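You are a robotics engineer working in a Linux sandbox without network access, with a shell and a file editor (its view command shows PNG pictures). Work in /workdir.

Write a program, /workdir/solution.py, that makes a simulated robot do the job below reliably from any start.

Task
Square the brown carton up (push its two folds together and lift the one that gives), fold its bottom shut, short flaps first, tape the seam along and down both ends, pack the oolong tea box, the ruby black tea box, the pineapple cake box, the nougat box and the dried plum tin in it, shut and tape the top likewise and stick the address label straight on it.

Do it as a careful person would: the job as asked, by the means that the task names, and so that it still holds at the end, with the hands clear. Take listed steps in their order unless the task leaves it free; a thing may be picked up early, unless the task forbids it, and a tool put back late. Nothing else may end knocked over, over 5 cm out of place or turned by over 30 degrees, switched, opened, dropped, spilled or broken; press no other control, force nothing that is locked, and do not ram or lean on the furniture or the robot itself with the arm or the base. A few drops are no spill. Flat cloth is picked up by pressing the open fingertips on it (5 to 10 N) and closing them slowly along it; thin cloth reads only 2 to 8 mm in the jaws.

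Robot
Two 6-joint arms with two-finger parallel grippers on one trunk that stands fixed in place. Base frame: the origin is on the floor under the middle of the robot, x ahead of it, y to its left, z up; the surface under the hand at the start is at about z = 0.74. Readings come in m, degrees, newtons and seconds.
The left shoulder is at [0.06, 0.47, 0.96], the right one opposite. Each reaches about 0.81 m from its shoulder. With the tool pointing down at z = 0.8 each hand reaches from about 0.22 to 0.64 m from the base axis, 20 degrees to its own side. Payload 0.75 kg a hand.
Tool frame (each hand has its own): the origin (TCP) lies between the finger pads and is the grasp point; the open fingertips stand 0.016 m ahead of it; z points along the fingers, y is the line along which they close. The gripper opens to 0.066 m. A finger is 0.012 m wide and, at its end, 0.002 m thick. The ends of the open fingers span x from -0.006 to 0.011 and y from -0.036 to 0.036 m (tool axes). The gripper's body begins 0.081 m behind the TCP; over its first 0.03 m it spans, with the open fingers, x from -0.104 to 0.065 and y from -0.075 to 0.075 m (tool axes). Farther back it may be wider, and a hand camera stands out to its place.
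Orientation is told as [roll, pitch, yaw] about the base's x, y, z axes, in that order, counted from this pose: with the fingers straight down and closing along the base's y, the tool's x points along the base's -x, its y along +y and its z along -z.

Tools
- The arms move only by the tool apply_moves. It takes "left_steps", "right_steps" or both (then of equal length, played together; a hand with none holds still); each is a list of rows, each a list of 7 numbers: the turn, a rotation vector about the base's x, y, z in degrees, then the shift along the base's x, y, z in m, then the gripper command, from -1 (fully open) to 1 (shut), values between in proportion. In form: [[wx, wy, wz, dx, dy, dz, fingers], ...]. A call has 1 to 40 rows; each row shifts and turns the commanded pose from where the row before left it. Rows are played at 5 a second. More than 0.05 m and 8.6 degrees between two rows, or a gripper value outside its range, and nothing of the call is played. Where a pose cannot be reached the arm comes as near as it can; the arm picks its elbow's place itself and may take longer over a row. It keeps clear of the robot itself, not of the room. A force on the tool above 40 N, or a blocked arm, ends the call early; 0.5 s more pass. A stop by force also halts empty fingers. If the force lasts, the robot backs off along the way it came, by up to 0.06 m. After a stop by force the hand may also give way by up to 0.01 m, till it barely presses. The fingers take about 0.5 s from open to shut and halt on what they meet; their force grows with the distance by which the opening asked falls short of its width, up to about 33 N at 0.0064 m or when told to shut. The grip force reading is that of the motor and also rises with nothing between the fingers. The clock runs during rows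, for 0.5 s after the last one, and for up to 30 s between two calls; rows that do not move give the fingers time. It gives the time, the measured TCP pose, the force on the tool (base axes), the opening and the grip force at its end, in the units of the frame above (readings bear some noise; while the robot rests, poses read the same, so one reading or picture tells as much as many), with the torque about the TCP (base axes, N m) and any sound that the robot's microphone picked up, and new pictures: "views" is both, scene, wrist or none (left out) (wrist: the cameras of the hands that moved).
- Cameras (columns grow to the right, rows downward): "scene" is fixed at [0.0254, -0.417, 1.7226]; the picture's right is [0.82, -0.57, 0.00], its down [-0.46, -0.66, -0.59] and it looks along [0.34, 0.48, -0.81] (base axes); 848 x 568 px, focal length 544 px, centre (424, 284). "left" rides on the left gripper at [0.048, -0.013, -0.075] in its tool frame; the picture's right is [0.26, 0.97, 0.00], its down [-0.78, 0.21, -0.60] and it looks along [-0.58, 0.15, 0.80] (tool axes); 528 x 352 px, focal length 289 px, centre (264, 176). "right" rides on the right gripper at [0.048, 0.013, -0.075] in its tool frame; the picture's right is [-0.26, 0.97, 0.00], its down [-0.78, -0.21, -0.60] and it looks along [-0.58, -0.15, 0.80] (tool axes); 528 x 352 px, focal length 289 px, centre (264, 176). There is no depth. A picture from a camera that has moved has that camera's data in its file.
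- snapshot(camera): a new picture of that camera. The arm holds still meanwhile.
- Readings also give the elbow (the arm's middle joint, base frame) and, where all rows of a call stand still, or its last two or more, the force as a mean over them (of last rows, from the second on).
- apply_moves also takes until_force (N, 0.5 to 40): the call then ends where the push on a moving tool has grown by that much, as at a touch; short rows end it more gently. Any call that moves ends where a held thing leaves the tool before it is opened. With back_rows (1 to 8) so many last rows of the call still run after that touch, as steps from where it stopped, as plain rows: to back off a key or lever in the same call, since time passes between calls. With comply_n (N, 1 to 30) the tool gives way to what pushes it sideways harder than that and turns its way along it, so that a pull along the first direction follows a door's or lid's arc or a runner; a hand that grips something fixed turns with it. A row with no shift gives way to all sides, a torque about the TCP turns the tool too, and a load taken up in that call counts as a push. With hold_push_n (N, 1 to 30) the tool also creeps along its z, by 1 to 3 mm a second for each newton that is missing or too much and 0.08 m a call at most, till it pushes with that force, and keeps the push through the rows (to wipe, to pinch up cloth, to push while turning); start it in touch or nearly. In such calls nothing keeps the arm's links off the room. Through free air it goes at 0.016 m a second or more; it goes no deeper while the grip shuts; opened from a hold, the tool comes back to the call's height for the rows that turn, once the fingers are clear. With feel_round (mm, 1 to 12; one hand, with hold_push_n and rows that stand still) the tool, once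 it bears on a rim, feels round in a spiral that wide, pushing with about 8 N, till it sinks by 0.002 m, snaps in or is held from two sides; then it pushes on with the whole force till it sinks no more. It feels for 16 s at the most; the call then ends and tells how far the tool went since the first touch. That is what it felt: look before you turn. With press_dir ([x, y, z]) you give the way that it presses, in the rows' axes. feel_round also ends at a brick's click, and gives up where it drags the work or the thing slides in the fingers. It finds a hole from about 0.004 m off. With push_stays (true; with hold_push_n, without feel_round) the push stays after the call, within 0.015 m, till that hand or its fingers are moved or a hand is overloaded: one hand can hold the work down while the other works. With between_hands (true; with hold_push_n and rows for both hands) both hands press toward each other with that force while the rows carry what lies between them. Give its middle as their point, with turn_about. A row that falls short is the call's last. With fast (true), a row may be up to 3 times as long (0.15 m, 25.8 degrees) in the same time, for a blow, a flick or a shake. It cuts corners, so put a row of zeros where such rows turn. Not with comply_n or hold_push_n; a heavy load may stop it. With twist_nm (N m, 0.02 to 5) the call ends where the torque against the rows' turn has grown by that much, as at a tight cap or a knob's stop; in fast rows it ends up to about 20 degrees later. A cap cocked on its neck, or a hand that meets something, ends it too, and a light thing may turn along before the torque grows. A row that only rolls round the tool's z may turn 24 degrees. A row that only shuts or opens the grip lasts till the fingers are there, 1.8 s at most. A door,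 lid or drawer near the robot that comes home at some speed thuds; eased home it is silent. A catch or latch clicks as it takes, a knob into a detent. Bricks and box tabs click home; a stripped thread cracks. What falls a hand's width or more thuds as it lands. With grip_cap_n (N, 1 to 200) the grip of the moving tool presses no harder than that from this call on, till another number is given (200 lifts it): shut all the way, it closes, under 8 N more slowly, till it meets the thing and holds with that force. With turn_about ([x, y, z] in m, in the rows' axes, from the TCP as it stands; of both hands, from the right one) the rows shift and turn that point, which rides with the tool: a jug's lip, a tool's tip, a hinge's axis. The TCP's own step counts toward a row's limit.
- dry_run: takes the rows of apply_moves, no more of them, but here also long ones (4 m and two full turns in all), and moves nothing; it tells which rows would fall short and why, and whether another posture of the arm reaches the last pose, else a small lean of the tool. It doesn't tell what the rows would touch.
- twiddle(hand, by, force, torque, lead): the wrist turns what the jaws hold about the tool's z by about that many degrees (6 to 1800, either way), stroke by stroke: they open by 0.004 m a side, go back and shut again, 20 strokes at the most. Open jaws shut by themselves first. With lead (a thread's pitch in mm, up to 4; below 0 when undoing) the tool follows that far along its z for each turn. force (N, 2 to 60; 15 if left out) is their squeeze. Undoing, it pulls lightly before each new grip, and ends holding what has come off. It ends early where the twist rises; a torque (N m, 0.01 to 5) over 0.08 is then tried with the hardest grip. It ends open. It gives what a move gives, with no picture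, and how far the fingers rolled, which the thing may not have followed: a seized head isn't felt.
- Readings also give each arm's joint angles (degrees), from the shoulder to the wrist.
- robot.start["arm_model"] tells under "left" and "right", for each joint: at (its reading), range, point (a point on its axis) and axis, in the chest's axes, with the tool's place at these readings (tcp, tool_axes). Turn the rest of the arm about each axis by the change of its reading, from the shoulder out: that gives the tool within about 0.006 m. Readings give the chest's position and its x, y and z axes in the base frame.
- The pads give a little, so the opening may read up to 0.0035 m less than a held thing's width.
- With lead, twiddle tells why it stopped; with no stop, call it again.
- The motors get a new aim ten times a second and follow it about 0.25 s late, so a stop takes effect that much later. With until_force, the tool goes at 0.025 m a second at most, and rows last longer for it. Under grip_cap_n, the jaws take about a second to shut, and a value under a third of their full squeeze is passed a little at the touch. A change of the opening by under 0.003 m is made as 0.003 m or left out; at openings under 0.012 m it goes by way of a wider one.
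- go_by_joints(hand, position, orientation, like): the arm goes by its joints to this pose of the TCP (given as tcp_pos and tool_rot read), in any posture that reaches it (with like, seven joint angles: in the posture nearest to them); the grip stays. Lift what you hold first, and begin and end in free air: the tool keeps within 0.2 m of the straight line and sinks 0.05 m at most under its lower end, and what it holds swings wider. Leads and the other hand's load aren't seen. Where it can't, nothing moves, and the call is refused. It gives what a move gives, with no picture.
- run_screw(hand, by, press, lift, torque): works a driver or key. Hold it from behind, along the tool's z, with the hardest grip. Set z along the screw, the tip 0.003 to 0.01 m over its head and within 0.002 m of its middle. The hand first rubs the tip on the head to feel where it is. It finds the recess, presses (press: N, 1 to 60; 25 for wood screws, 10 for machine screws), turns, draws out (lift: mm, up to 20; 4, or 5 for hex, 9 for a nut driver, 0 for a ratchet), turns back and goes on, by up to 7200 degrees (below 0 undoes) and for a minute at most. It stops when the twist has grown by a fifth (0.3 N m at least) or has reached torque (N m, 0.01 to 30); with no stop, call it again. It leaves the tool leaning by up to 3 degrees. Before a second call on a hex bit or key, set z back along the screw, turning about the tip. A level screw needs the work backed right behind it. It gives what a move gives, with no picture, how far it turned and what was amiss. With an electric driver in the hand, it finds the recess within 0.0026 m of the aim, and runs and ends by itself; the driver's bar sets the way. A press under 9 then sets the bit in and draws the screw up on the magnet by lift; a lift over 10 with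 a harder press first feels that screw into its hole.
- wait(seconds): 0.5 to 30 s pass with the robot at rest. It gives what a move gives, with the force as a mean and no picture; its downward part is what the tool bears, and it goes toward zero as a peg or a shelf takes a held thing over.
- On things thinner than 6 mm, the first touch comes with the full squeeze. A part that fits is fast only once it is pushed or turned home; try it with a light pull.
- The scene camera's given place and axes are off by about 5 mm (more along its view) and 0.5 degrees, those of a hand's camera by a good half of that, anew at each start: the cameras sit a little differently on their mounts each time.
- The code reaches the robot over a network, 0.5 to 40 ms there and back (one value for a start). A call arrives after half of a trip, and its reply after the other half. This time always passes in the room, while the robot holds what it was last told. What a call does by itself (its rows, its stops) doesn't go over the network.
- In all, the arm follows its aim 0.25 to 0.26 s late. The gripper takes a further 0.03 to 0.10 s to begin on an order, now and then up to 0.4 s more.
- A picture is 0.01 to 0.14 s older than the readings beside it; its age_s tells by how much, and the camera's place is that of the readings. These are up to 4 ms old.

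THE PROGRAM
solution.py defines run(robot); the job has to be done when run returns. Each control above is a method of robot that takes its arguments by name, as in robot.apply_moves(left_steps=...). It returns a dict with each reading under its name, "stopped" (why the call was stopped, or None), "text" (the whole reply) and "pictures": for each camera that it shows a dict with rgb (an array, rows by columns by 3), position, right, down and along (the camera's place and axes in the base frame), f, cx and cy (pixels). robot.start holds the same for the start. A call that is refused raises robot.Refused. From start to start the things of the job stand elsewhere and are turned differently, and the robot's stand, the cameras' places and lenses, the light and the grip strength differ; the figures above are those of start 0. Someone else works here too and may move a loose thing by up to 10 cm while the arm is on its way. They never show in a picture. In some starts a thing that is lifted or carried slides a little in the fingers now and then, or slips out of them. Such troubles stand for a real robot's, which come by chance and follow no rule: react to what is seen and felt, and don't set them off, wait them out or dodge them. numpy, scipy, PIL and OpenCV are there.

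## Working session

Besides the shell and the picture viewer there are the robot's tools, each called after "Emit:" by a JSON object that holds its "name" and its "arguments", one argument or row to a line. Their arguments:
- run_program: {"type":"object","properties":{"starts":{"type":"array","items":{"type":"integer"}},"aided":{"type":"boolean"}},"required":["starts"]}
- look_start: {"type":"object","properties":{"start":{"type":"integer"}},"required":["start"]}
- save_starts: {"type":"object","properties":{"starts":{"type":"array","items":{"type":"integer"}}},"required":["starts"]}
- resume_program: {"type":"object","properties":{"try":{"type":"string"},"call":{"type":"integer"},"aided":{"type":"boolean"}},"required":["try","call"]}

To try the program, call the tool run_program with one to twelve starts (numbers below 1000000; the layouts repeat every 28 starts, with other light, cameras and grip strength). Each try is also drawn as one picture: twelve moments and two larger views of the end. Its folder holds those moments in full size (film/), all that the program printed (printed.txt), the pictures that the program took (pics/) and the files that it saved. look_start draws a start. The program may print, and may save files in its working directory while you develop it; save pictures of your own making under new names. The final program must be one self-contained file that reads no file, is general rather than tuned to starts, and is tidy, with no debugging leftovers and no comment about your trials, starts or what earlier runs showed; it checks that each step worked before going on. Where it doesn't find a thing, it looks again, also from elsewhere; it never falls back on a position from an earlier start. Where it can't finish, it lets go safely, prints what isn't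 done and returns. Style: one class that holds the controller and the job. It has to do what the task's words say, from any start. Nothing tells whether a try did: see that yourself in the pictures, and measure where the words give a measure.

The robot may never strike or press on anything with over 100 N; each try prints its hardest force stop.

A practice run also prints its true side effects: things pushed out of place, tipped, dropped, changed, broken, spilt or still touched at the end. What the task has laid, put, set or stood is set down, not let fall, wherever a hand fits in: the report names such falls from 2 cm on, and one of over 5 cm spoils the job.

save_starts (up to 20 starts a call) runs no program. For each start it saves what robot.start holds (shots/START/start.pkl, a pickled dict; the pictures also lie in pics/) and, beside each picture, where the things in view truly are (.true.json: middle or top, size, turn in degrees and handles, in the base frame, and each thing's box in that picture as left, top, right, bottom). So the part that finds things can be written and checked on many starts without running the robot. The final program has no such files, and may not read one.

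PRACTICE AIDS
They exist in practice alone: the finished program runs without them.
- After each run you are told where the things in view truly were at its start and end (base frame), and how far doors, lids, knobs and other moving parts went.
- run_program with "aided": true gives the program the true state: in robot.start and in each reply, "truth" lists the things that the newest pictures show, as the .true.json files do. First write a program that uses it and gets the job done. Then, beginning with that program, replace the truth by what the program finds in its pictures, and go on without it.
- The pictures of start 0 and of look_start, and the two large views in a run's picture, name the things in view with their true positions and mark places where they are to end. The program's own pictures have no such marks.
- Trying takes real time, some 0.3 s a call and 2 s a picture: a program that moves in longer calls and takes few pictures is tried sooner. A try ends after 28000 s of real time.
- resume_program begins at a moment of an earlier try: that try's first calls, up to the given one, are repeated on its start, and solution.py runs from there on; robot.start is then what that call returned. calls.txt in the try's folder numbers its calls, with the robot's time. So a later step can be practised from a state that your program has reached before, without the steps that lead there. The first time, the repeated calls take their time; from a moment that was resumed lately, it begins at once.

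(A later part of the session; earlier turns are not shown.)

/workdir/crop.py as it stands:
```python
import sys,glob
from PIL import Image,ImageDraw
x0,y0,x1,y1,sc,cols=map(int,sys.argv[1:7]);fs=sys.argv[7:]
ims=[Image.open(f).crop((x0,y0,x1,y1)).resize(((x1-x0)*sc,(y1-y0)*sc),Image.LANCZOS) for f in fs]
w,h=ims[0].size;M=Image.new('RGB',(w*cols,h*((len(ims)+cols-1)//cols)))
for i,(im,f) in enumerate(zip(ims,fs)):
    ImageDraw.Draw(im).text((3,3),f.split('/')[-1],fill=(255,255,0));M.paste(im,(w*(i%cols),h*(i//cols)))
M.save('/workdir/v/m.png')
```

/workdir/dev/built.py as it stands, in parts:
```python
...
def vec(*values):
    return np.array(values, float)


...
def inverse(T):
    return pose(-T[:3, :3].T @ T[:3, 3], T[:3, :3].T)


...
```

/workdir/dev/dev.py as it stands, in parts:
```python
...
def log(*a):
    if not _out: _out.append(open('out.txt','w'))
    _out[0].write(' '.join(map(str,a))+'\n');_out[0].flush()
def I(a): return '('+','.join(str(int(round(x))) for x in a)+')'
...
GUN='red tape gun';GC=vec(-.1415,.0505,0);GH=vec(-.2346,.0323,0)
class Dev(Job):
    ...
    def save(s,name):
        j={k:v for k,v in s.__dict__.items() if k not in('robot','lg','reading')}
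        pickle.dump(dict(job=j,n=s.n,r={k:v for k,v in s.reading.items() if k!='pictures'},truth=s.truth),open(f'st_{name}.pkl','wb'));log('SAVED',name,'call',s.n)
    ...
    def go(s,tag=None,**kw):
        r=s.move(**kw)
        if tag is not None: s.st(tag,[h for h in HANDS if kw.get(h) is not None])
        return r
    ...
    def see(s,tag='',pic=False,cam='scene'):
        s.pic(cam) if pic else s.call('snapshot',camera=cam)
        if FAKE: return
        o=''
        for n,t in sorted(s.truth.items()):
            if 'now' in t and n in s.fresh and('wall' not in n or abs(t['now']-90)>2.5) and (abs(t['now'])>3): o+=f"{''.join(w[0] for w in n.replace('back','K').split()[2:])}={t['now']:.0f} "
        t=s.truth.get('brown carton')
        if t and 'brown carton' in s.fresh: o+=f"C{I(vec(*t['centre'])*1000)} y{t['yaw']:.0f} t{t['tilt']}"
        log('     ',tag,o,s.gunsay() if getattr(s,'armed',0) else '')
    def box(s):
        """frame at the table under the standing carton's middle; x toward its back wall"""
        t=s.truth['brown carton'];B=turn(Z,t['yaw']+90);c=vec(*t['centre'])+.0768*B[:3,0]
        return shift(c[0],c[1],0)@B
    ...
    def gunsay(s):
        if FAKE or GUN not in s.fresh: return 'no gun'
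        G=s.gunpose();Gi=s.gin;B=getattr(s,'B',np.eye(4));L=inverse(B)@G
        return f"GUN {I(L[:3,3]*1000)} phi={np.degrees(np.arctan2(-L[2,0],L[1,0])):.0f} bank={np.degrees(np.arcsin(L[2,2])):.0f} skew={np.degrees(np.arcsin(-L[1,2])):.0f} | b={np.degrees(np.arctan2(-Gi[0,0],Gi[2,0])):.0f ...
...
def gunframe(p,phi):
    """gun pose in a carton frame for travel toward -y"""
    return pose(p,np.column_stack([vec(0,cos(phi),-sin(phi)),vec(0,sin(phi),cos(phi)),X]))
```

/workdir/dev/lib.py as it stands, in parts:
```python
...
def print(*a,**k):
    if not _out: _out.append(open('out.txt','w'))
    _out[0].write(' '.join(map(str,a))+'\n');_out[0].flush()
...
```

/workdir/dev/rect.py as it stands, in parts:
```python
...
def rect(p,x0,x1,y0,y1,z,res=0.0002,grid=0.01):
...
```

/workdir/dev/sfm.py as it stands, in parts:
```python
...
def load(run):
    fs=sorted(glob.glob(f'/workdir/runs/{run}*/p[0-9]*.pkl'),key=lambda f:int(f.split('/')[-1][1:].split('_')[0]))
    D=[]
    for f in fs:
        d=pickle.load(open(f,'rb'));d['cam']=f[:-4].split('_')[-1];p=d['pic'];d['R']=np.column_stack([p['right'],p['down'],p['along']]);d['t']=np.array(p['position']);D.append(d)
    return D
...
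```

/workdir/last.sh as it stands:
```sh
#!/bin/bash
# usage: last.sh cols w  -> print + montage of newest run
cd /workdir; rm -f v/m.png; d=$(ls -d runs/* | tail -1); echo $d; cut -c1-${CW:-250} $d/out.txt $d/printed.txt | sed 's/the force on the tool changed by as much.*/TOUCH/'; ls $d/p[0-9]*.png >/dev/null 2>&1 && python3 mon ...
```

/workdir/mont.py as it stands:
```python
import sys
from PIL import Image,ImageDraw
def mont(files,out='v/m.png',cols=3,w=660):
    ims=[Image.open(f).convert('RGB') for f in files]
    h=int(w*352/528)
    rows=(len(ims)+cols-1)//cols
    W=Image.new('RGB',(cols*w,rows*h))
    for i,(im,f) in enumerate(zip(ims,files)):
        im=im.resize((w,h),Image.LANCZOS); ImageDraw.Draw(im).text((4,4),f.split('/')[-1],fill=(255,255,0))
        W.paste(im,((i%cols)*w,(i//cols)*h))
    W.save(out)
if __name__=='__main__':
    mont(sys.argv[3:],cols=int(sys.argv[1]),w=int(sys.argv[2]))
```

View /workdir/v/m.png

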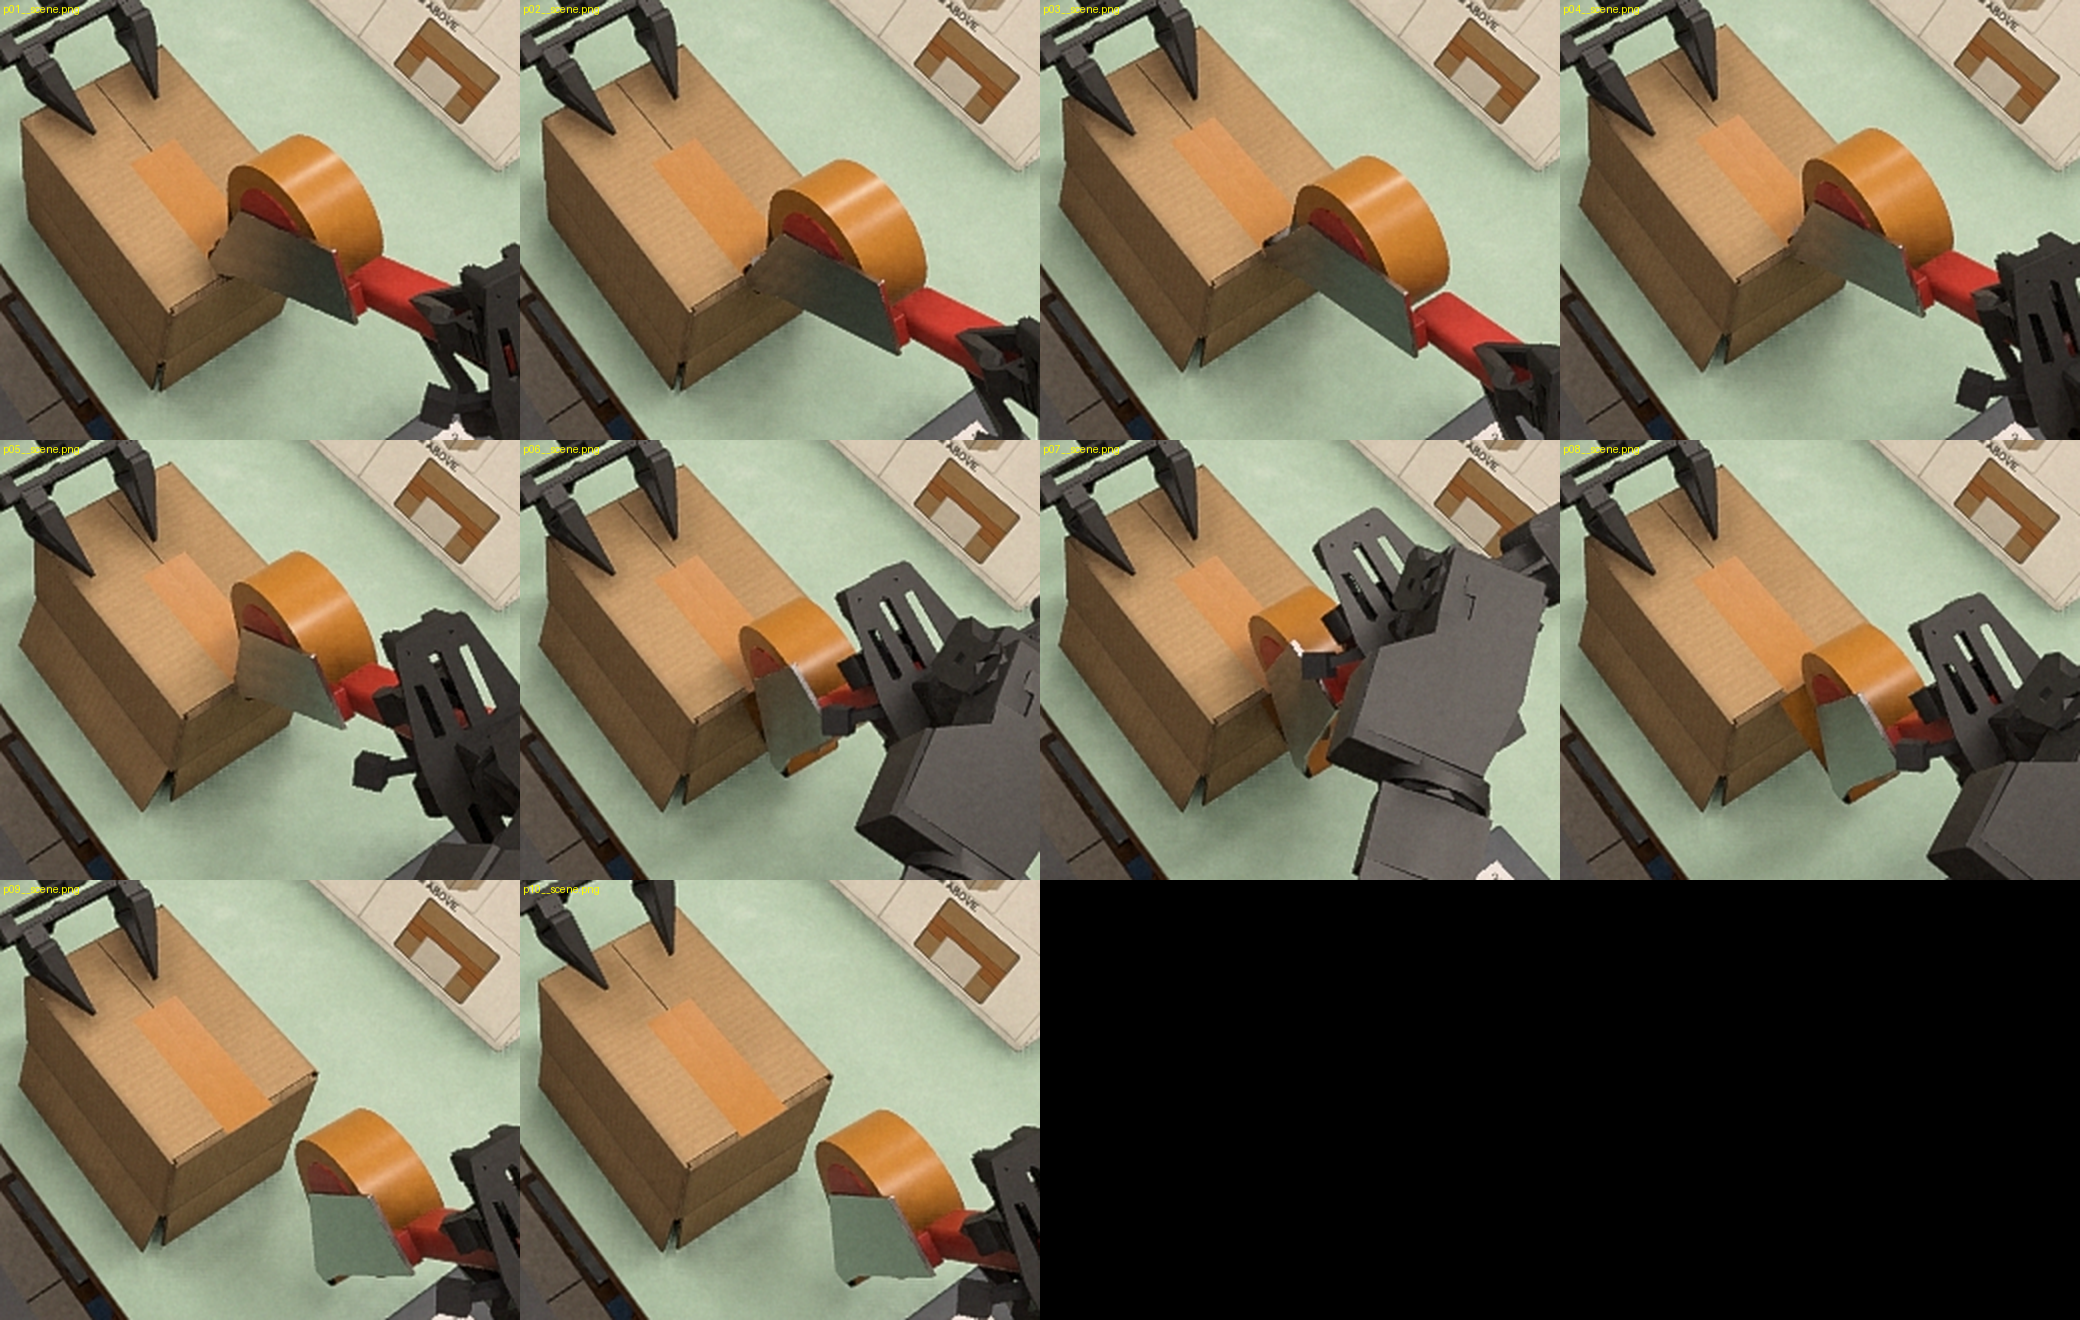

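```bash
cd /workdir && cat > solution.py <<'E'
import sys; sys.path.insert(0,'/workdir/dev')
from dev import *
def run(robot):
    b=Dev(robot,'037_start0/st_rolled');b.see();B=b.B
    gin=b.gin.copy()
    G=lambda y,z,phi:B@gunframe((0,y,z),phi)@inverse(gin)
    b.go('edge',right=[G(-.11,.922,42),G(-.135,.925,40)],speed=.025);b.see(pic=True)
    b.go('corner',right=G(-.14,.90,40),speed=.02);b.see();b.save('out')
    b.go('down',right=G(-.14,.865,40),speed=.02);b.see(pic=True)
    for y in (-.13,-.124,-.118,-.112):
        b.go(f'in{y}',right=G(y,.865,40),speed=.02);b.see(pic=y<-.126 or y>-.115)
    b.save('down')
    for phi in (48,54,60,66):
        b.go(f'phi{phi}',right=G(-.114,.865,phi),spin=10);b.see()
    b.save('tilt')
    b.go('away',right=G(-.15,.865,60),speed=.02);b.see(pic=True)
    b.go('away',right=G(-.2,.88,60),speed=.04);b.see(pic=True)
    b.save('free')
E

```

```text
(no output)
```

Emit:
{"name": "resume_program", "arguments": {
  "try": "037_start0",
  "call": 241,
  "aided": true
}}

```text
start 0: the program ran to its end; ended at 418 s after 27 calls; force stops 0; side effects: parcel back bottom is still touched; parcel front bottom is still touched; parcel gun is still touched; picture: runs/039_start0/film.png
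truly, at the start (base frame, m): brown carton middle [0.47, 0.155, 0.742], turned -90.0 degrees; oolong tea box middle [0.555, 0.452, 0.766], turned -92.0 degrees; brown carton inside top [0.425, 0.155, 0.818], turned -90.0 degrees; ruby black tea box middle [0.551, 0.358, 0.766], turned -92.0 degrees; pineapple cake box middle [0.442, 0.456, 0.764], turned -92.0 degrees; nougat box middle [0.438, 0.362, 0.764], turned -92.0 degrees; dried plum tin middle [0.343, 0.413, 0.766], turned -92.0 degrees; address label middle [0.419, -0.387, 0.815], turned -91.0 degrees; label feeder middle [0.445, -0.388, 0.777], turned -91.0 degrees; white parts board middle [0.455, 0.409, 0.743], turned -92.0 degrees; brown carton left bottom flap middle [0.385, 0.19, 0.748], turned to 0.0 degrees (shut 90.0, open 0.0); brown carton front bottom flap middle [0.381, 0.155, 0.742], turned to 0.0 degrees (shut 90.0, open 0.0); brown carton left wall middle [0.47, 0.19, 0.748], turned to 2.0 degrees (shut 90.0, open 0.0); red tape gun middle [0.492, -0.218, 0.769], turned 3.0 degrees; brown carton left top flap middle [0.555, 0.19, 0.748], turned to 0.0 degrees (shut 90.0, open 0.0); brown carton front top flap middle [0.559, 0.155, 0.742], turned to 0.0 degrees (shut 90.0, open 0.0)
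truly, at the end (base frame, m): brown carton middle [0.307, -0.06, 0.866], turned -92.0 degrees; oolong tea box middle [0.555, 0.452, 0.766], turned -92.0 degrees; brown carton inside top [0.384, -0.062, 0.911], turned -92.0 degrees; ruby black tea box middle [0.551, 0.358, 0.766], turned -92.0 degrees; pineapple cake box middle [0.442, 0.456, 0.764], turned -92.0 degrees; nougat box middle [0.438, 0.362, 0.764], turned -92.0 degrees; dried plum tin middle [0.343, 0.413, 0.766], turned -92.0 degrees; address label middle [0.419, -0.387, 0.815], turned -91.0 degrees; brown carton left bottom flap middle [0.386, 0.012, 0.913], turned to 90.0 degrees (shut 90.0, open 0.0); brown carton left wall middle [0.387, 0.05, 0.866], turned to 90.0 degrees (shut 90.0, open 0.0); brown carton front bottom flap middle [0.346, -0.061, 0.917], turned to 90.3 degrees (shut 90.0, open 0.0); brown carton back bottom flap middle [0.423, -0.063, 0.917], turned to 90.3 degrees (shut 90.0, open 0.0); red tape gun middle [0.375, -0.297, 1.022], turned 91.0 degrees; brown carton back wall middle [0.461, -0.064, 0.866], turned to 90.0 degrees (shut 90.0, open 0.0); brown carton right bottom flap middle [0.382, -0.135, 0.913], turned to 90.0 degrees (shut 90.0, open 0.0); brown carton front top flap middle [0.308, -0.06, 0.778], turned to 1.4 degrees (shut 90.0, open 0.0)
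truly, parts that move: brown carton left bottom flap turns from 90 (shut) to 0 (open) degrees: 0 at the start, 0 to 90 on the way, 90 at the end; brown carton front bottom flap turns from 90 (shut) to 0 (open) degrees: 0 at the start, 0 to 90.3 on the way, 90.3 at the end; brown carton left wall turns from 90 (shut) to 0 (open) degrees: 2 at the start, 2 to 90 on the way, 90 at the end; brown carton left top flap turns from 90 (shut) to 0 (open) degrees: 0 at the start, 0 to 0 on the way, 0 at the end; brown carton front top flap turns from 90 (shut) to 0 (open) degrees: 0 at the start, 0 to 1.4 on the way, 1.4 at the end; brown carton back bottom flap turns from 90 (shut) to 0 (open) degrees: 90.3 at the start, 90.3 to 90.3 on the way, 90.3 at the end; brown carton back wall turns from 90 (shut) to 0 (open) degrees: 90 at the start, 90 to 90 on the way, 90 at the end; brown carton right bottom flap turns from 90 (shut) to 0 (open) degrees: 90 at the start, 90 to 90 on the way, 90 at the end
```

```bash
cd /workdir && ./last.sh 3 620 | sed 's/Kbf=90 fbf=90 //;s/lbf=90 rbf=90 //'; d=$(ls -d runs/* | tail -1); python3 crop.py 400 260 660 460 2 3 $d/p*scene.png
```

```text
runs/039_start0
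       C(307,-60,866) y-92 t90 GUN (-1,-77,929) phi=47 bank=1 skew=-1 | b=-11 p=0.9 in(38,-28,238)
[243] 397s edge r:(364,-363,1105) e(-1,-2,1) r(0,0,0) F(-1,1,-2) w22 
       C(307,-60,866) y-92 t90 GUN (1,-142,923) phi=41 bank=-1 skew=1 | b=-11 p=-0.8 in(37,-35,237)
[245] 399s corner r:(364,-367,1080) e(0,-2,2) r(0,0,0) F(0,0,-2) w22 
       C(307,-60,866) y-92 t90 GUN (3,-146,898) phi=41 bank=0 skew=1 | b=-11 p=-0.9 in(37,-35,237)
SAVED out call 246
[247] 401s down r:(362,-367,1045) e(-2,-1,1) r(1,-1,-1) F(0,0,-2) w22 
       C(307,-60,866) y-92 t90 GUN (1,-144,863) phi=41 bank=0 skew=1 | b=-11 p=-0.5 in(37,-34,237)
[249] 403s in-0.13 r:(363,-358,1044) e(-2,-2,1) r(1,0,0) F(3,-1,-3) w22 
       C(307,-60,866) y-92 t90 GUN (-2,-134,864) phi=41 bank=-1 skew=1 | b=-11 p=-0.4 in(39,-34,237)
[251] 404s in-0.124 r:(363,-352,1044) e(-2,-2,1) r(1,0,0) F(5,-1,-4) w22 
       C(307,-60,866) y-92 t90 GUN (-3,-131,862) phi=41 bank=-1 skew=1 | b=-12 p=-1.1 in(39,-36,236)
[253] 405s in-0.118 r:(364,-346,1044) e(-2,-2,0) r(0,0,0) F(1,-2,-4) w22 
       C(307,-60,866) y-92 t90 GUN (-1,-127,858) phi=42 bank=-1 skew=1 | b=-11 p=-1.7 in(38,-39,237)
[255] 406s in-0.112 r:(364,-341,1044) e(-2,-3,0) r(0,0,0) F(4,-3,-3) w22 
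       C(307,-60,866) y-92 t90 GUN (-2,-126,855) phi=44 bank=-1 skew=1 | b=-12 p=-3.0 in(39,-44,236)
SAVED down call 256
[257] 407s phi48 r:(366,-315,1065) e(-1,-1,1) r(0,-1,0) F(1,0,-7) w22 
       C(307,-60,866) y-92 t90 GUN (1,-129,857) phi=52 bank=-0 skew=1 | b=-11 p=-3.6 in(38,-45,235)
[259] 409s phi54 r:(368,-297,1079) e(0,-5,1) r(0,-1,0) F(-4,-5,-4) w22 
       C(307,-60,866) y-92 t90 GUN (3,-134,858) phi=58 bank=-0 skew=1 | b=-11 p=-3.2 in(38,-44,235)
[261] 410s phi60 r:(371,-276,1091) e(3,-7,3) r(0,-1,0) F(-4,-8,-1) w22 
       C(307,-60,866) y-92 t90 GUN (4,-139,861) phi=65 bank=-0 skew=0 | b=-12 p=-3.8 in(42,-46,235)
[263] 412s phi66 r:(371,-253,1102) e(2,-8,5) r(0,-2,0) F(-4,-8,1) w23 
       C(307,-60,866) y-92 t90 GUN (2,-149,864) phi=73 bank=0 skew=1 | b=-13 p=-6.5 in(43,-56,231)
SAVED tilt call 264
  [265] !! heard: snap
[265] 415s away r:(366,-305,1088) e(0,-1,-1) r(0,0,0) F(5,2,-3) w23 
       C(307,-60,866) y-92 t90 GUN (-7,-177,855) phi=67 bank=-2 skew=1 | b=-12 p=-6.7 in(42,-57,231)
[267] 418s away r:(365,-354,1104) e(0,0,1) r(1,0,0) F(1,1,-6) w23 
       C(307,-60,866) y-92 t90 GUN (-3,-225,872) phi=67 bank=-1 skew=1 | b=-12 p=-6.5 in(40,-57,232)
SAVED free call 268
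```

View /workdir/v/m.png

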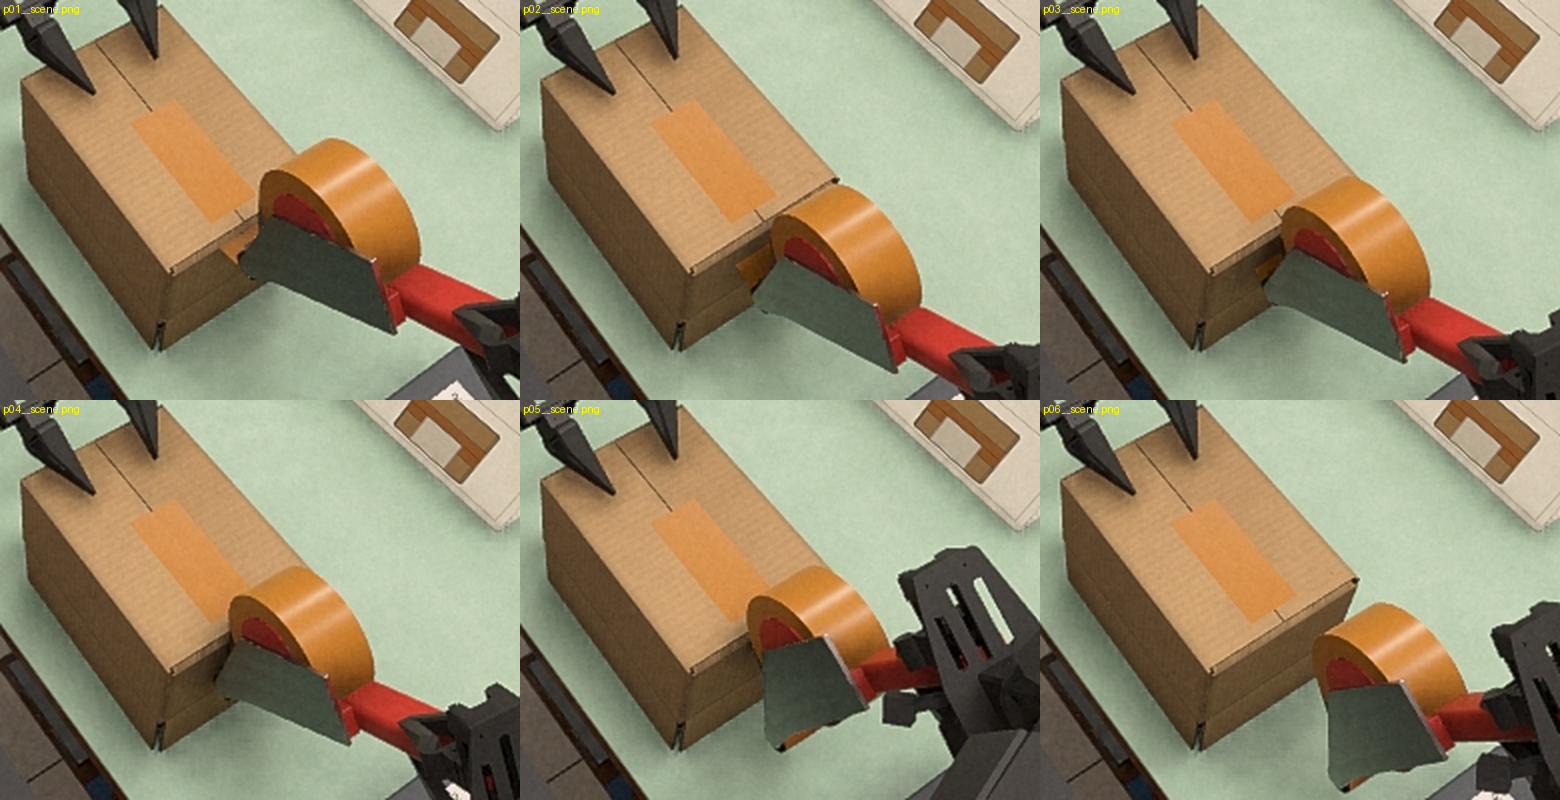

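```bash
cd /workdir && cat > solution.py <<'E'
import sys; sys.path.insert(0,'/workdir/dev')
from dev import *
def run(robot):
    b=Dev(robot,'037_start0/st_touch');b.see();B=b.B
    gin=b.gin.copy()
    G=lambda y,z,phi:B@gunframe((0,y,z),phi)@inverse(gin)
    for z in (.923,.921,.919,.917,.915):
        b.go(f'z{z}',right=G(0,z,50),speed=.02)
    b.go('roll',right=G(-.02,.915,50),speed=.025);b.see()
    b.go('hop',right=[G(-.02,.94,50),G(-.075,.94,50)],speed=.04);b.see(pic=True)
    b.go('press',right=G(-.075,.915,50),speed=.025);b.see(pic=True)
    b.go('edge',right=[G(-.11,.915,35)],speed=.025);b.see()
    for y in (-.12,-.13,-.14):
        b.go('edge',right=[G(y,.915,30)],speed=.025);b.see()
    b.see(pic=True)
    b.go('corner',right=G(-.135,.895,25),speed=.02);b.see();b.save('out')
    for y in (-.122,-.117,-.112,-.107,-.102):
        b.go(f'in{y}',right=G(y,.895,25),speed=.02);b.see()
    b.go('down',right=G(-.102,.86,25),speed=.02);b.see(pic=True)
    b.save('down')
    for phi in (35,43,50,57):
        b.go(f'phi{phi}',right=G(-.102,.86,phi),spin=10);b.see()
    b.save('tilt')
    b.go('away',right=G(-.15,.86,50),speed=.02);b.see(pic=True)
    b.go('away',right=G(-.22,.88,50),speed=.04);b.see(pic=True)
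    b.save('free')
E
python3 dev/fake.py 037 231 | tail -12; sed -i 's/o+=f"C{I(vec(\*t\[.centre.\])\*1000)} y{t\[.yaw.\]:.0f} t{t\[.tilt.\]}"/o+=f"C{I(vec(*t["centre"])*1000)} y{t["yaw"]:.0f} t{t["tilt"]}"/' dev/dev.py; python3 -V; git -C /workdir status 2>/dev/null | head -1; grep -n 'centre' dev/dev.py | head -3
```

```text
[261] 385s in-0.107 r:(370,-371,1024) q(-17,-7,130,68,80,-36) m46 
[263] 385s in-0.102 r:(371,-366,1024) q(-16,-8,130,68,79,-36) m47 
[265] 385s down r:(372,-366,981) q(-16,-3,133,70,77,-44) m45 
SAVED down call 266
[267] 385s phi35 r:(374,-341,1026) q(-7,-12,128,62,70,-27) m50 
[269] 385s phi43 r:(374,-316,1050) q(2,-15,122,52,65,-12) m56 
[271] 385s phi50 r:(377,-292,1060) q(10,-16,116,41,64,2) m62 
[273] 385s phi57 r:(376,-266,1074) q(19,-14,109,29,64,16) m62 
SAVED tilt call 274
[275] 385s away r:(372,-341,1055) q(0,-17,117,42,70,-6) m56 
[277] 385s away r:(372,-413,1079) q(-15,-16,112,42,83,-14) m43 
SAVED free call 278
Python 3.13.15
52:        if t and 'brown carton' in s.fresh: o+=f"C{I(vec(*t["centre"])*1000)} y{t["yaw"]:.0f} t{t["tilt"]}"
56:        t=s.truth['brown carton'];B=turn(Z,t['yaw']+90);c=vec(*t['centre'])+.0768*B[:3,0]
59:        t=s.truth[GUN];c=vec(*t['centre']);hd=vec(*t['handles'][0]);T=s.where(h)
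```

```bash
cd /workdir && python3 - <<'E'
s=open('dev/dev.py').read()
a=s.index("        o=''\n        for n,t in sorted");b=s.index("    def box(s)")
s=s[:a]+'''        o='';old=s.__dict__.setdefault('told',{})
        for n,t in sorted(s.truth.items()):
            if n not in s.fresh or n==GUN or 'inside' in n: continue
            if 'now' in t:
                if abs(t['now']-old.get(n,90 if 'wall' in n else 0))>1.5: o+=f"{''.join(w[0] for w in n.replace('back','K').split()[2:])}={t['now']:.0f} ";old[n]=t['now']
            elif 'centre' in t:
                v=vec(*t['centre'],t['yaw']/1000,t.get('tilt',0)/1000)
                if n not in old and n!='brown carton': old[n]=v
                if np.abs(v-old.get(n,0)).max()>.0015: o+=f"{n.split()[-2] if 'box' in n else n.split()[-1]}{I(v*1000)} ";old[n]=v
        o+=s.gunsay() if getattr(s,'armed',0) else ''
        if o: log('     ',tag,o)
'''+s[b:]
s=s.replace("if k not in('robot','lg','reading')","if k not in('robot','lg','reading','told')")
open('dev/dev.py','w').write(s)
E
```

```text
(no output)
```

Emit:
{"name": "resume_program", "arguments": {
  "try": "037_start0",
  "call": 231,
  "aided": true
}}

```text
start 0: the program ran to its end; ended at 427 s after 47 calls; force stops 0; side effects: parcel back bottom is still touched; parcel front bottom is still touched; parcel gun is still touched; picture: runs/040_start0/film.png
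truly, at the start (base frame, m): brown carton middle [0.47, 0.155, 0.742], turned -90.0 degrees; oolong tea box middle [0.555, 0.452, 0.766], turned -92.0 degrees; brown carton inside top [0.425, 0.155, 0.818], turned -90.0 degrees; ruby black tea box middle [0.551, 0.358, 0.766], turned -92.0 degrees; pineapple cake box middle [0.442, 0.456, 0.764], turned -92.0 degrees; nougat box middle [0.438, 0.362, 0.764], turned -92.0 degrees; dried plum tin middle [0.343, 0.413, 0.766], turned -92.0 degrees; address label middle [0.419, -0.387, 0.815], turned -91.0 degrees; label feeder middle [0.445, -0.388, 0.777], turned -91.0 degrees; white parts board middle [0.455, 0.409, 0.743], turned -92.0 degrees; brown carton left bottom flap middle [0.385, 0.19, 0.748], turned to 0.0 degrees (shut 90.0, open 0.0); brown carton front bottom flap middle [0.381, 0.155, 0.742], turned to 0.0 degrees (shut 90.0, open 0.0); brown carton left wall middle [0.47, 0.19, 0.748], turned to 2.0 degrees (shut 90.0, open 0.0); red tape gun middle [0.492, -0.218, 0.769], turned 3.0 degrees; brown carton left top flap middle [0.555, 0.19, 0.748], turned to 0.0 degrees (shut 90.0, open 0.0); brown carton front top flap middle [0.559, 0.155, 0.742], turned to 0.0 degrees (shut 90.0, open 0.0)
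truly, at the end (base frame, m): brown carton middle [0.309, -0.055, 0.866], turned -91.0 degrees; oolong tea box middle [0.555, 0.452, 0.766], turned -92.0 degrees; brown carton inside top [0.386, -0.056, 0.911], turned -91.0 degrees; ruby black tea box middle [0.551, 0.358, 0.766], turned -92.0 degrees; pineapple cake box middle [0.442, 0.456, 0.764], turned -92.0 degrees; nougat box middle [0.438, 0.362, 0.764], turned -92.0 degrees; dried plum tin middle [0.343, 0.413, 0.766], turned -92.0 degrees; address label middle [0.419, -0.387, 0.815], turned -91.0 degrees; brown carton left bottom flap middle [0.388, 0.017, 0.913], turned to 90.0 degrees (shut 90.0, open 0.0); brown carton front bottom flap middle [0.348, -0.056, 0.917], turned to 90.3 degrees (shut 90.0, open 0.0); brown carton back bottom flap middle [0.425, -0.057, 0.917], turned to 90.3 degrees (shut 90.0, open 0.0); brown carton left wall middle [0.389, 0.055, 0.866], turned to 90.0 degrees (shut 90.0, open 0.0); brown carton back wall middle [0.463, -0.058, 0.866], turned to 90.0 degrees (shut 90.0, open 0.0); red tape gun middle [0.376, -0.342, 1.014], turned 86.0 degrees; brown carton right bottom flap middle [0.385, -0.13, 0.913], turned to 90.0 degrees (shut 90.0, open 0.0); brown carton front top flap middle [0.31, -0.055, 0.778], turned to 0.6 degrees (shut 90.0, open 0.0)
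truly, parts that move: brown carton left bottom flap turns from 90 (shut) to 0 (open) degrees: 0 at the start, 0 to 90 on the way, 90 at the end; brown carton front bottom flap turns from 90 (shut) to 0 (open) degrees: 0 at the start, 0 to 90.3 on the way, 90.3 at the end; brown carton left wall turns from 90 (shut) to 0 (open) degrees: 2 at the start, 2 to 90.1 on the way, 90 at the end; brown carton left top flap turns from 90 (shut) to 0 (open) degrees: 0 at the start, 0 to 0 on the way, 0 at the end; brown carton front top flap turns from 90 (shut) to 0 (open) degrees: 0 at the start, -0.6 to 1.4 on the way, 0.6 at the end; brown carton back bottom flap turns from 90 (shut) to 0 (open) degrees: 39.7 at the start, 39.7 to 90.3 on the way, 90.3 at the end; brown carton back wall turns from 90 (shut) to 0 (open) degrees: 89.9 at the start, 89.9 to 90 on the way, 90 at the end; brown carton right bottom flap turns from 90 (shut) to 0 (open) degrees: 85.9 at the start, 85.9 to 90 on the way, 90 at the end
```

```bash
cd /workdir && ./last.sh 3 620 ; d=$(ls -d runs/* | tail -1); python3 crop.py 400 260 660 460 2 3 $d/p*scene.png
```

```text
runs/040_start0
       carton(307,-60,866,-92,90) Kbf=90 fbf=90 lbf=90 rbf=90 GUN (1,6,930) phi=49 bank=-0 skew=1 | b=-11 p=-0.6 in(39,-33,237)
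  [233] !! heard: rip
[233] 386s z0.923 r:(371,-192,1131) e(-2,1,4) r(1,0,0) F(-1,0,2) w22 
[234] 387s z0.921 r:(370,-193,1131) e(-3,1,6) r(1,0,-1) F(4,2,2) w22 
[235] 388s z0.919 r:(370,-193,1130) e(-3,1,7) r(1,0,0) F(3,1,3) w22 
[236] 388s z0.917 r:(370,-193,1130) e(-3,1,9) r(2,-1,-1) F(3,2,4) w22 
[237] 389s z0.915 r:(370,-193,1129) e(-3,1,10) r(2,-1,-1) F(3,2,5) w22 
  [238] !! heard: rip
[238] 390s roll r:(369,-211,1128) e(-3,3,9) r(2,-1,0) F(3,3,2) w22 
       GUN (1,-10,929) phi=48 bank=1 skew=0 | b=-11 p=-0.4 in(38,-33,237)
[240] 393s hop r:(370,-268,1142) e(0,0,-2) r(0,0,0) F(5,2,-2) w22 
       GUN (3,-74,938) phi=50 bank=1 skew=-1 | b=-11 p=-0.6 in(36,-34,237)
  [242] !! heard: snap, rip
[242] 395s press r:(369,-268,1130) e(-1,1,11) r(2,-1,-1) F(3,1,5) w22 
       GUN (5,-69,930) phi=48 bank=1 skew=0 | b=-11 p=-0.7 in(38,-34,237)
  [244] !! heard: rip, rip
[244] 400s edge r:(366,-350,1084) e(-1,2,6) r(2,-1,-1) F(1,1,2) w22 
       GUN (7,-101,930) phi=32 bank=1 skew=1 | b=-10 p=0.5 in(35,-30,238)
[246] 401s edge r:(366,-376,1066) e(0,-1,4) r(1,0,-1) F(0,-2,0) w22 
       GUN (7,-119,923) phi=29 bank=1 skew=1 | b=-11 p=-0.2 in(36,-33,238)
[248] 402s edge r:(364,-387,1064) e(-2,-2,2) r(0,-1,0) F(-4,3,-5) w22 
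       GUN (5,-132,917) phi=30 bank=1 skew=1 | b=-10 p=-1.1 in(34,-36,238)
[250] 403s edge r:(365,-398,1064) e(-1,-2,3) r(0,-1,0) F(-3,2,-6) w22 
       GUN (5,-143,917) phi=30 bank=1 skew=0 | b=-11 p=-1.2 in(35,-37,237)
       GUN (5,-143,917) phi=30 bank=1 skew=0 | b=-11 p=-1.2 in(35,-37,237)
[253] 406s corner r:(365,-403,1028) e(0,0,3) r(1,-1,0) F(1,-1,-2) w22 
       GUN (7,-135,899) phi=24 bank=1 skew=1 | b=-10 p=-0.8 in(34,-36,238)
SAVED out call 254
[255] 408s in-0.122 r:(366,-392,1026) e(1,-3,2) r(1,0,-1) F(4,-4,-5) w22 
       GUN (8,-126,894) phi=25 bank=1 skew=1 | b=-11 p=-1.4 in(36,-39,238)
[257] 408s in-0.117 r:(366,-387,1026) e(0,-2,2) r(1,-1,-1) F(4,-5,-4) w22 
       GUN (8,-125,887) phi=28 bank=1 skew=1 | b=-11 p=-3.8 in(35,-47,236)
[259] 409s in-0.112 r:(366,-383,1026) e(0,-3,2) r(0,-1,-1) F(4,-5,-5) w23 
       GUN (8,-127,879) phi=30 bank=1 skew=1 | b=-11 p=-6.1 in(35,-57,234)
  [261] !! heard: rip
[261] 410s in-0.107 r:(366,-379,1025) e(0,-5,0) r(0,-1,-1) F(3,-8,-4) w23 
       GUN (9,-126,874) phi=31 bank=1 skew=1 | b=-10 p=-6.5 in(35,-59,234)
[263] 411s in-0.102 r:(367,-377,1025) e(0,-8,0) r(0,-1,-1) F(3,-11,-4) w23 
       GUN (10,-125,872) phi=31 bank=1 skew=1 | b=-11 p=-6.6 in(35,-59,234)
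[265] 414s down r:(367,-376,990) e(0,-7,1) r(0,-1,-1) F(0,-10,-1) w23 
       carton(308,-58,866,-92,90) GUN (10,-124,837) phi=31 bank=1 skew=1 | b=-11 p=-6.6 in(35,-60,234)
SAVED down call 266
[267] 416s phi35 r:(367,-348,1022) e(-1,-5,-1) r(0,-1,0) F(0,-4,-7) w23 
       GUN (8,-124,840) phi=41 bank=1 skew=1 | b=-10 p=-6.9 in(34,-59,234)
[269] 417s phi43 r:(368,-324,1047) e(-1,-5,1) r(0,-1,0) F(0,-4,-6) w23 
       GUN (7,-127,845) phi=49 bank=1 skew=1 | b=-10 p=-7.0 in(35,-59,234)
[271] 418s phi50 r:(370,-305,1066) e(1,-9,2) r(-1,-1,0) F(-4,-11,0) w23 
       carton(310,-57,866,-91,90) GUN (12,-135,848) phi=57 bank=2 skew=0 | b=-10 p=-7.0 in(35,-59,234)
[273] 420s phi57 r:(373,-281,1083) e(3,-12,4) r(-1,-2,0) F(-4,-11,0) w23 
       carton(311,-55,866,-91,90) GUN (14,-140,853) phi=64 bank=2 skew=0 | b=-10 p=-7.0 in(35,-58,234)
SAVED tilt call 274
[275] 424s away r:(366,-345,1064) e(-2,-1,0) r(1,0,0) F(0,0,-3) w23 
       carton(309,-55,866,-91,90) GUN (4,-172,847) phi=56 bank=1 skew=-0 | b=-11 p=-7.3 in(34,-60,233)
  [277] !! heard: snap
[277] 427s away r:(363,-415,1084) e(-2,-2,0) r(1,0,0) F(-4,1,-6) w23 
       GUN (5,-240,869) phi=55 bank=1 skew=0 | b=-10 p=-6.6 in(33,-58,234)
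SAVED free call 278
```

View /workdir/v/m.png

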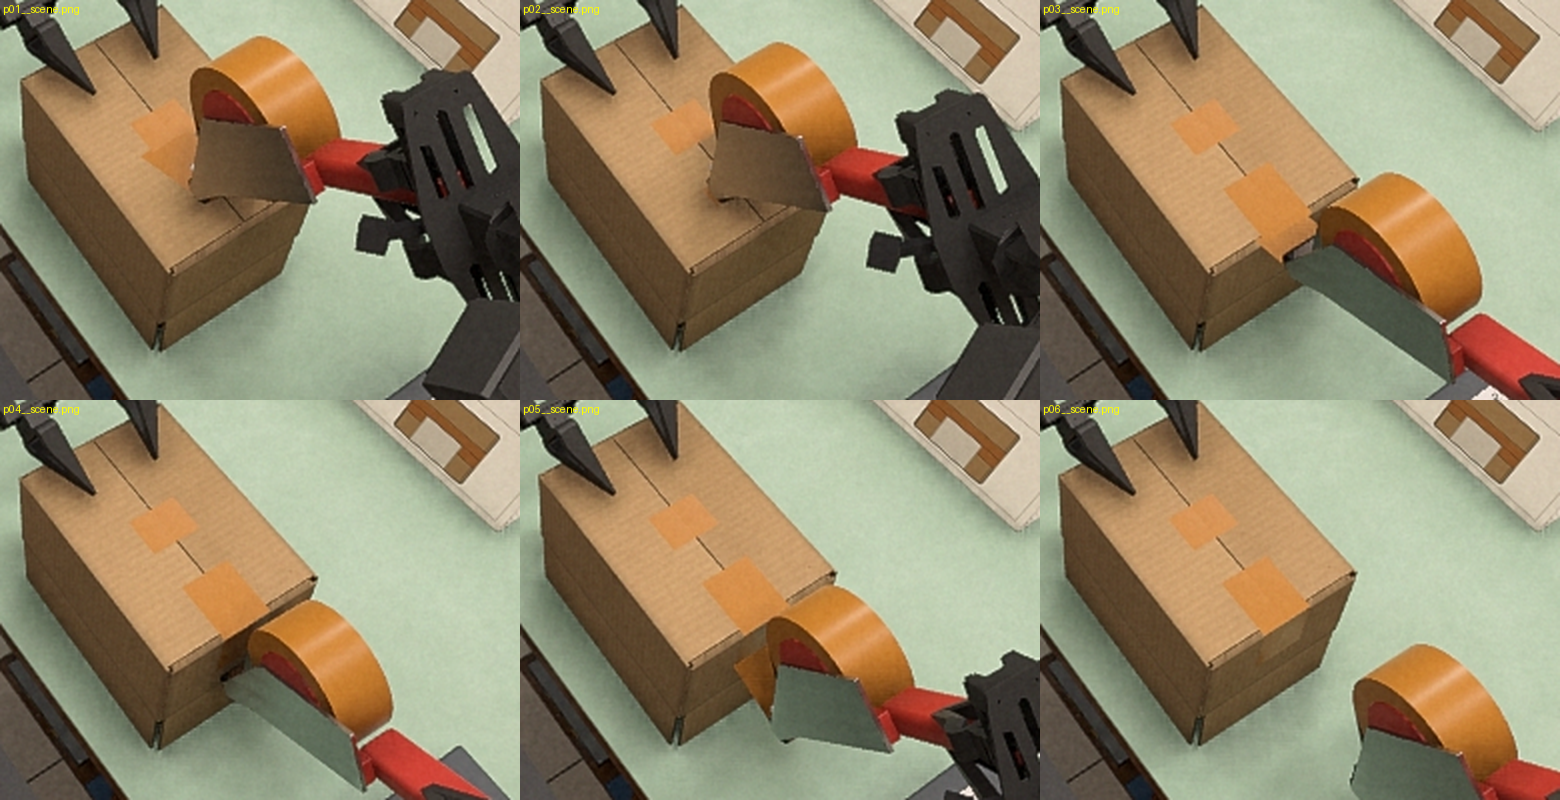

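```bash
cd /workdir && cat dev/rect.py | head -30; python3 - <<'E'
import pickle,numpy as np,cv2,glob,json
from PIL import Image
d=pickle.load(open('runs/040_start0/p06__scene.pkl','rb'));p=d['pic']
im=Image.fromarray(p['rgb']).crop((470,320,590,450)).resize((960,1040),Image.LANCZOS)
a=np.clip(np.array(im).astype(float)*1.7,0,255).astype(np.uint8)
Image.fromarray(a).save('v/c.png')
E
```

```text
import numpy as np, cv2, pickle
from PIL import Image
def proj(p,X):
    d=np.asarray(X,float)-np.array(p['position']);z=d@np.array(p['along'])
    return np.stack([p['cx']+p['f']*(d@np.array(p['right']))/z,p['cy']+p['f']*(d@np.array(p['down']))/z],-1)
def back(p,u,v,z):
    d=np.array(p['along'])+(u-p['cx'])/p['f']*np.array(p['right'])+(v-p['cy'])/p['f']*np.array(p['down']);o=np.array(p['position'])
    return o+d*(z-o[2])/d[2]
def rect(p,x0,x1,y0,y1,z,res=0.0002,grid=0.01):
    xs=np.arange(x1,x0,-res);ys=np.arange(y1,y0,-res)
    X=np.stack(np.broadcast_arrays(xs[:,None],ys[None,:],z),-1);uv=proj(p,X).astype(np.float32)
    im=cv2.remap(p['rgb'],uv[...,0],uv[...,1],cv2.INTER_CUBIC)
    if grid:
        for x in np.arange(np.ceil(x0/grid)*grid,x1,grid):
            r=int((x1-x)/res);im[min(r,len(im)-1),::4]=(0,0,255);cv2.putText(im,f'{x*1000:.0f}',(2,r),0,.4,(0,0,255))
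        for y in np.arange(np.ceil(y0/grid)*grid,y1,grid):
            c=int((y1-y)/res);im[::4,min(c,im.shape[1]-1)]=(0,0,255);cv2.putText(im,f'{y*1000:.0f}',(c,12),0,.4,(0,0,255))
    return im
```

View /workdir/v/c.png

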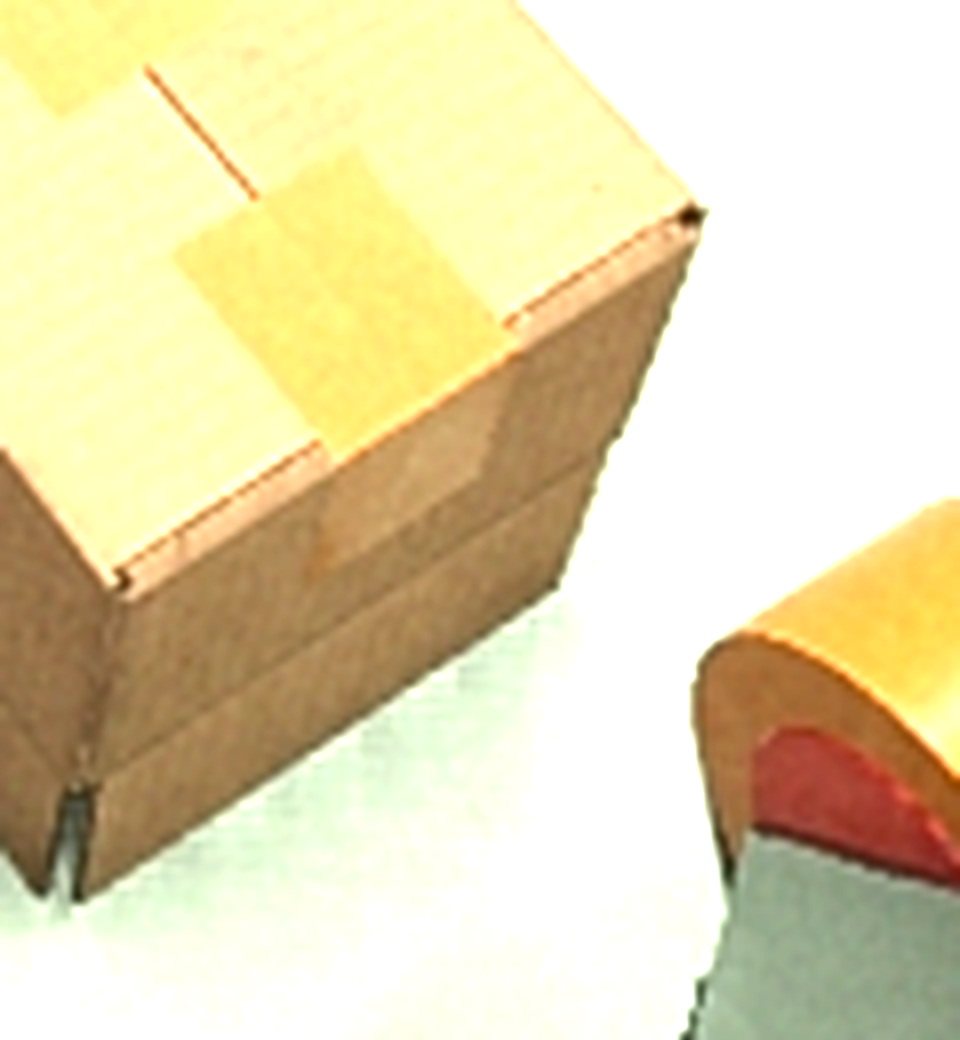

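```bash
cd /workdir && python3 - <<'E'
import json,pickle,numpy as np,sys,cv2
sys.path.insert(0,'dev');from rect import *
ims=[]
for s in range(28):
    T=json.load(open(f'shots/{s}/pics/000_scene.true.json'))
    T=T if isinstance(T,list) else T.get('things',T)
    d={t['name']:t for t in T}
    c=d.get('brown carton',{}).get('centre',[0,0,0]);g=d.get('red tape gun',{}).get('centre',[0,0,0]);f=d.get('label feeder',{}).get('centre',[0,0,0]);b=d.get('white parts board',{}).get('centre',[0,0,0])
    print(s,c[:2],d.get('brown carton',{}).get('yaw'),'gun',g[:2],'feeder',f[:2],'board',b[:2])
    if s in(0,1,2,3,4,5):
        p=pickle.load(open(f'shots/{s}/start.pkl','rb'))['pictures']['scene']
        ims.append(rect(p,.15,.95,-.65,.65,.74,res=.002,grid=.1))
Image.fromarray(np.vstack([np.hstack(ims[:3]),np.hstack(ims[3:])])).save('v/c.png')
E
```

```text
0 [0.47, 0.155] -90.0 gun [0.492, -0.218] feeder [0.445, -0.388] board [0.455, 0.409]
1 [0.423, 0.102] -90.0 gun [0, 0] feeder [0, 0] board [0.411, 0.385]
2 [0.47, 0.155] -90.0 gun [0, 0] feeder [0, 0] board [0.451, 0.433]
3 [0.473, 0.102] -89.0 gun [0, 0] feeder [0, 0] board [0.463, 0.346]
4 [0.47, 0.005] -90.0 gun [0, 0] feeder [0, 0] board [0.472, 0.258]
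5 [0.47, 0.105] -90.0 gun [0, 0] feeder [0, 0] board [0.468, 0.338]
6 [0.47, 0.005] -90.0 gun [0, 0] feeder [0, 0] board [0, 0]
7 [0.47, 0.105] -90.0 gun [0, 0] feeder [0, 0] board [0.437, 0.344]
8 [0.42, 0.155] -90.0 gun [0, 0] feeder [0, 0] board [0, 0]
9 [0.52, 0.155] -90.0 gun [0, 0] feeder [0, 0] board [0, 0]
10 [0.47, 0.105] -90.0 gun [0, 0] feeder [0, 0] board [0.472, 0.366]
11 [0.42, 0.105] -90.0 gun [0, 0] feeder [0, 0] board [0.415, 0.374]
12 [0.52, 0.155] -90.0 gun [0.51, -0.213] feeder [0, 0] board [0.506, 0.398]
13 [0.42, 0.155] -90.0 gun [0.42, -0.21] feeder [0, 0] board [0, 0]
14 [0.475, 0.169] -90.0 gun [0.489, -0.231] feeder [0, 0] board [0.458, 0.409]
15 [0.42, 0.055] -90.0 gun [0, 0] feeder [0, 0] board [0.404, 0.321]
16 [0.42, 0.205] -90.0 gun [0.423, -0.159] feeder [0, 0] board [0, 0]
17 [0.42, 0.105] -90.0 gun [0, 0] feeder [0, 0] board [0.424, 0.349]
18 [0.42, 0.055] -90.0 gun [0, 0] feeder [0, 0] board [0.418, 0.338]
19 [0.47, 0.105] -90.0 gun [0, 0] feeder [0, 0] board [0.481, 0.378]
20 [0.42, 0.155] -90.0 gun [0.42, -0.21] feeder [0.463, -0.376] board [0.414, 0.383]
21 [0.52, 0.155] -90.0 gun [0.506, -0.223] feeder [0, 0] board [0.489, 0.404]
22 [0.47, 0.155] -90.0 gun [0.492, -0.197] feeder [0, 0] board [0, 0]
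23 [0.42, 0.205] -90.0 gun [0.41, -0.152] feeder [0, 0] board [0.399, 0.47]
24 [0.42, 0.155] -90.0 gun [0, 0] feeder [0, 0] board [0.431, 0.437]
25 [0.42, 0.055] -90.0 gun [0, 0] feeder [0, 0] board [0.396, 0.297]
26 [0.47, 0.205] -90.0 gun [0.497, -0.153] feeder [0, 0] board [0, 0]
27 [0, 0] None gun [0.494, -0.161] feeder [0, 0] board [0.446, 0.466]
```

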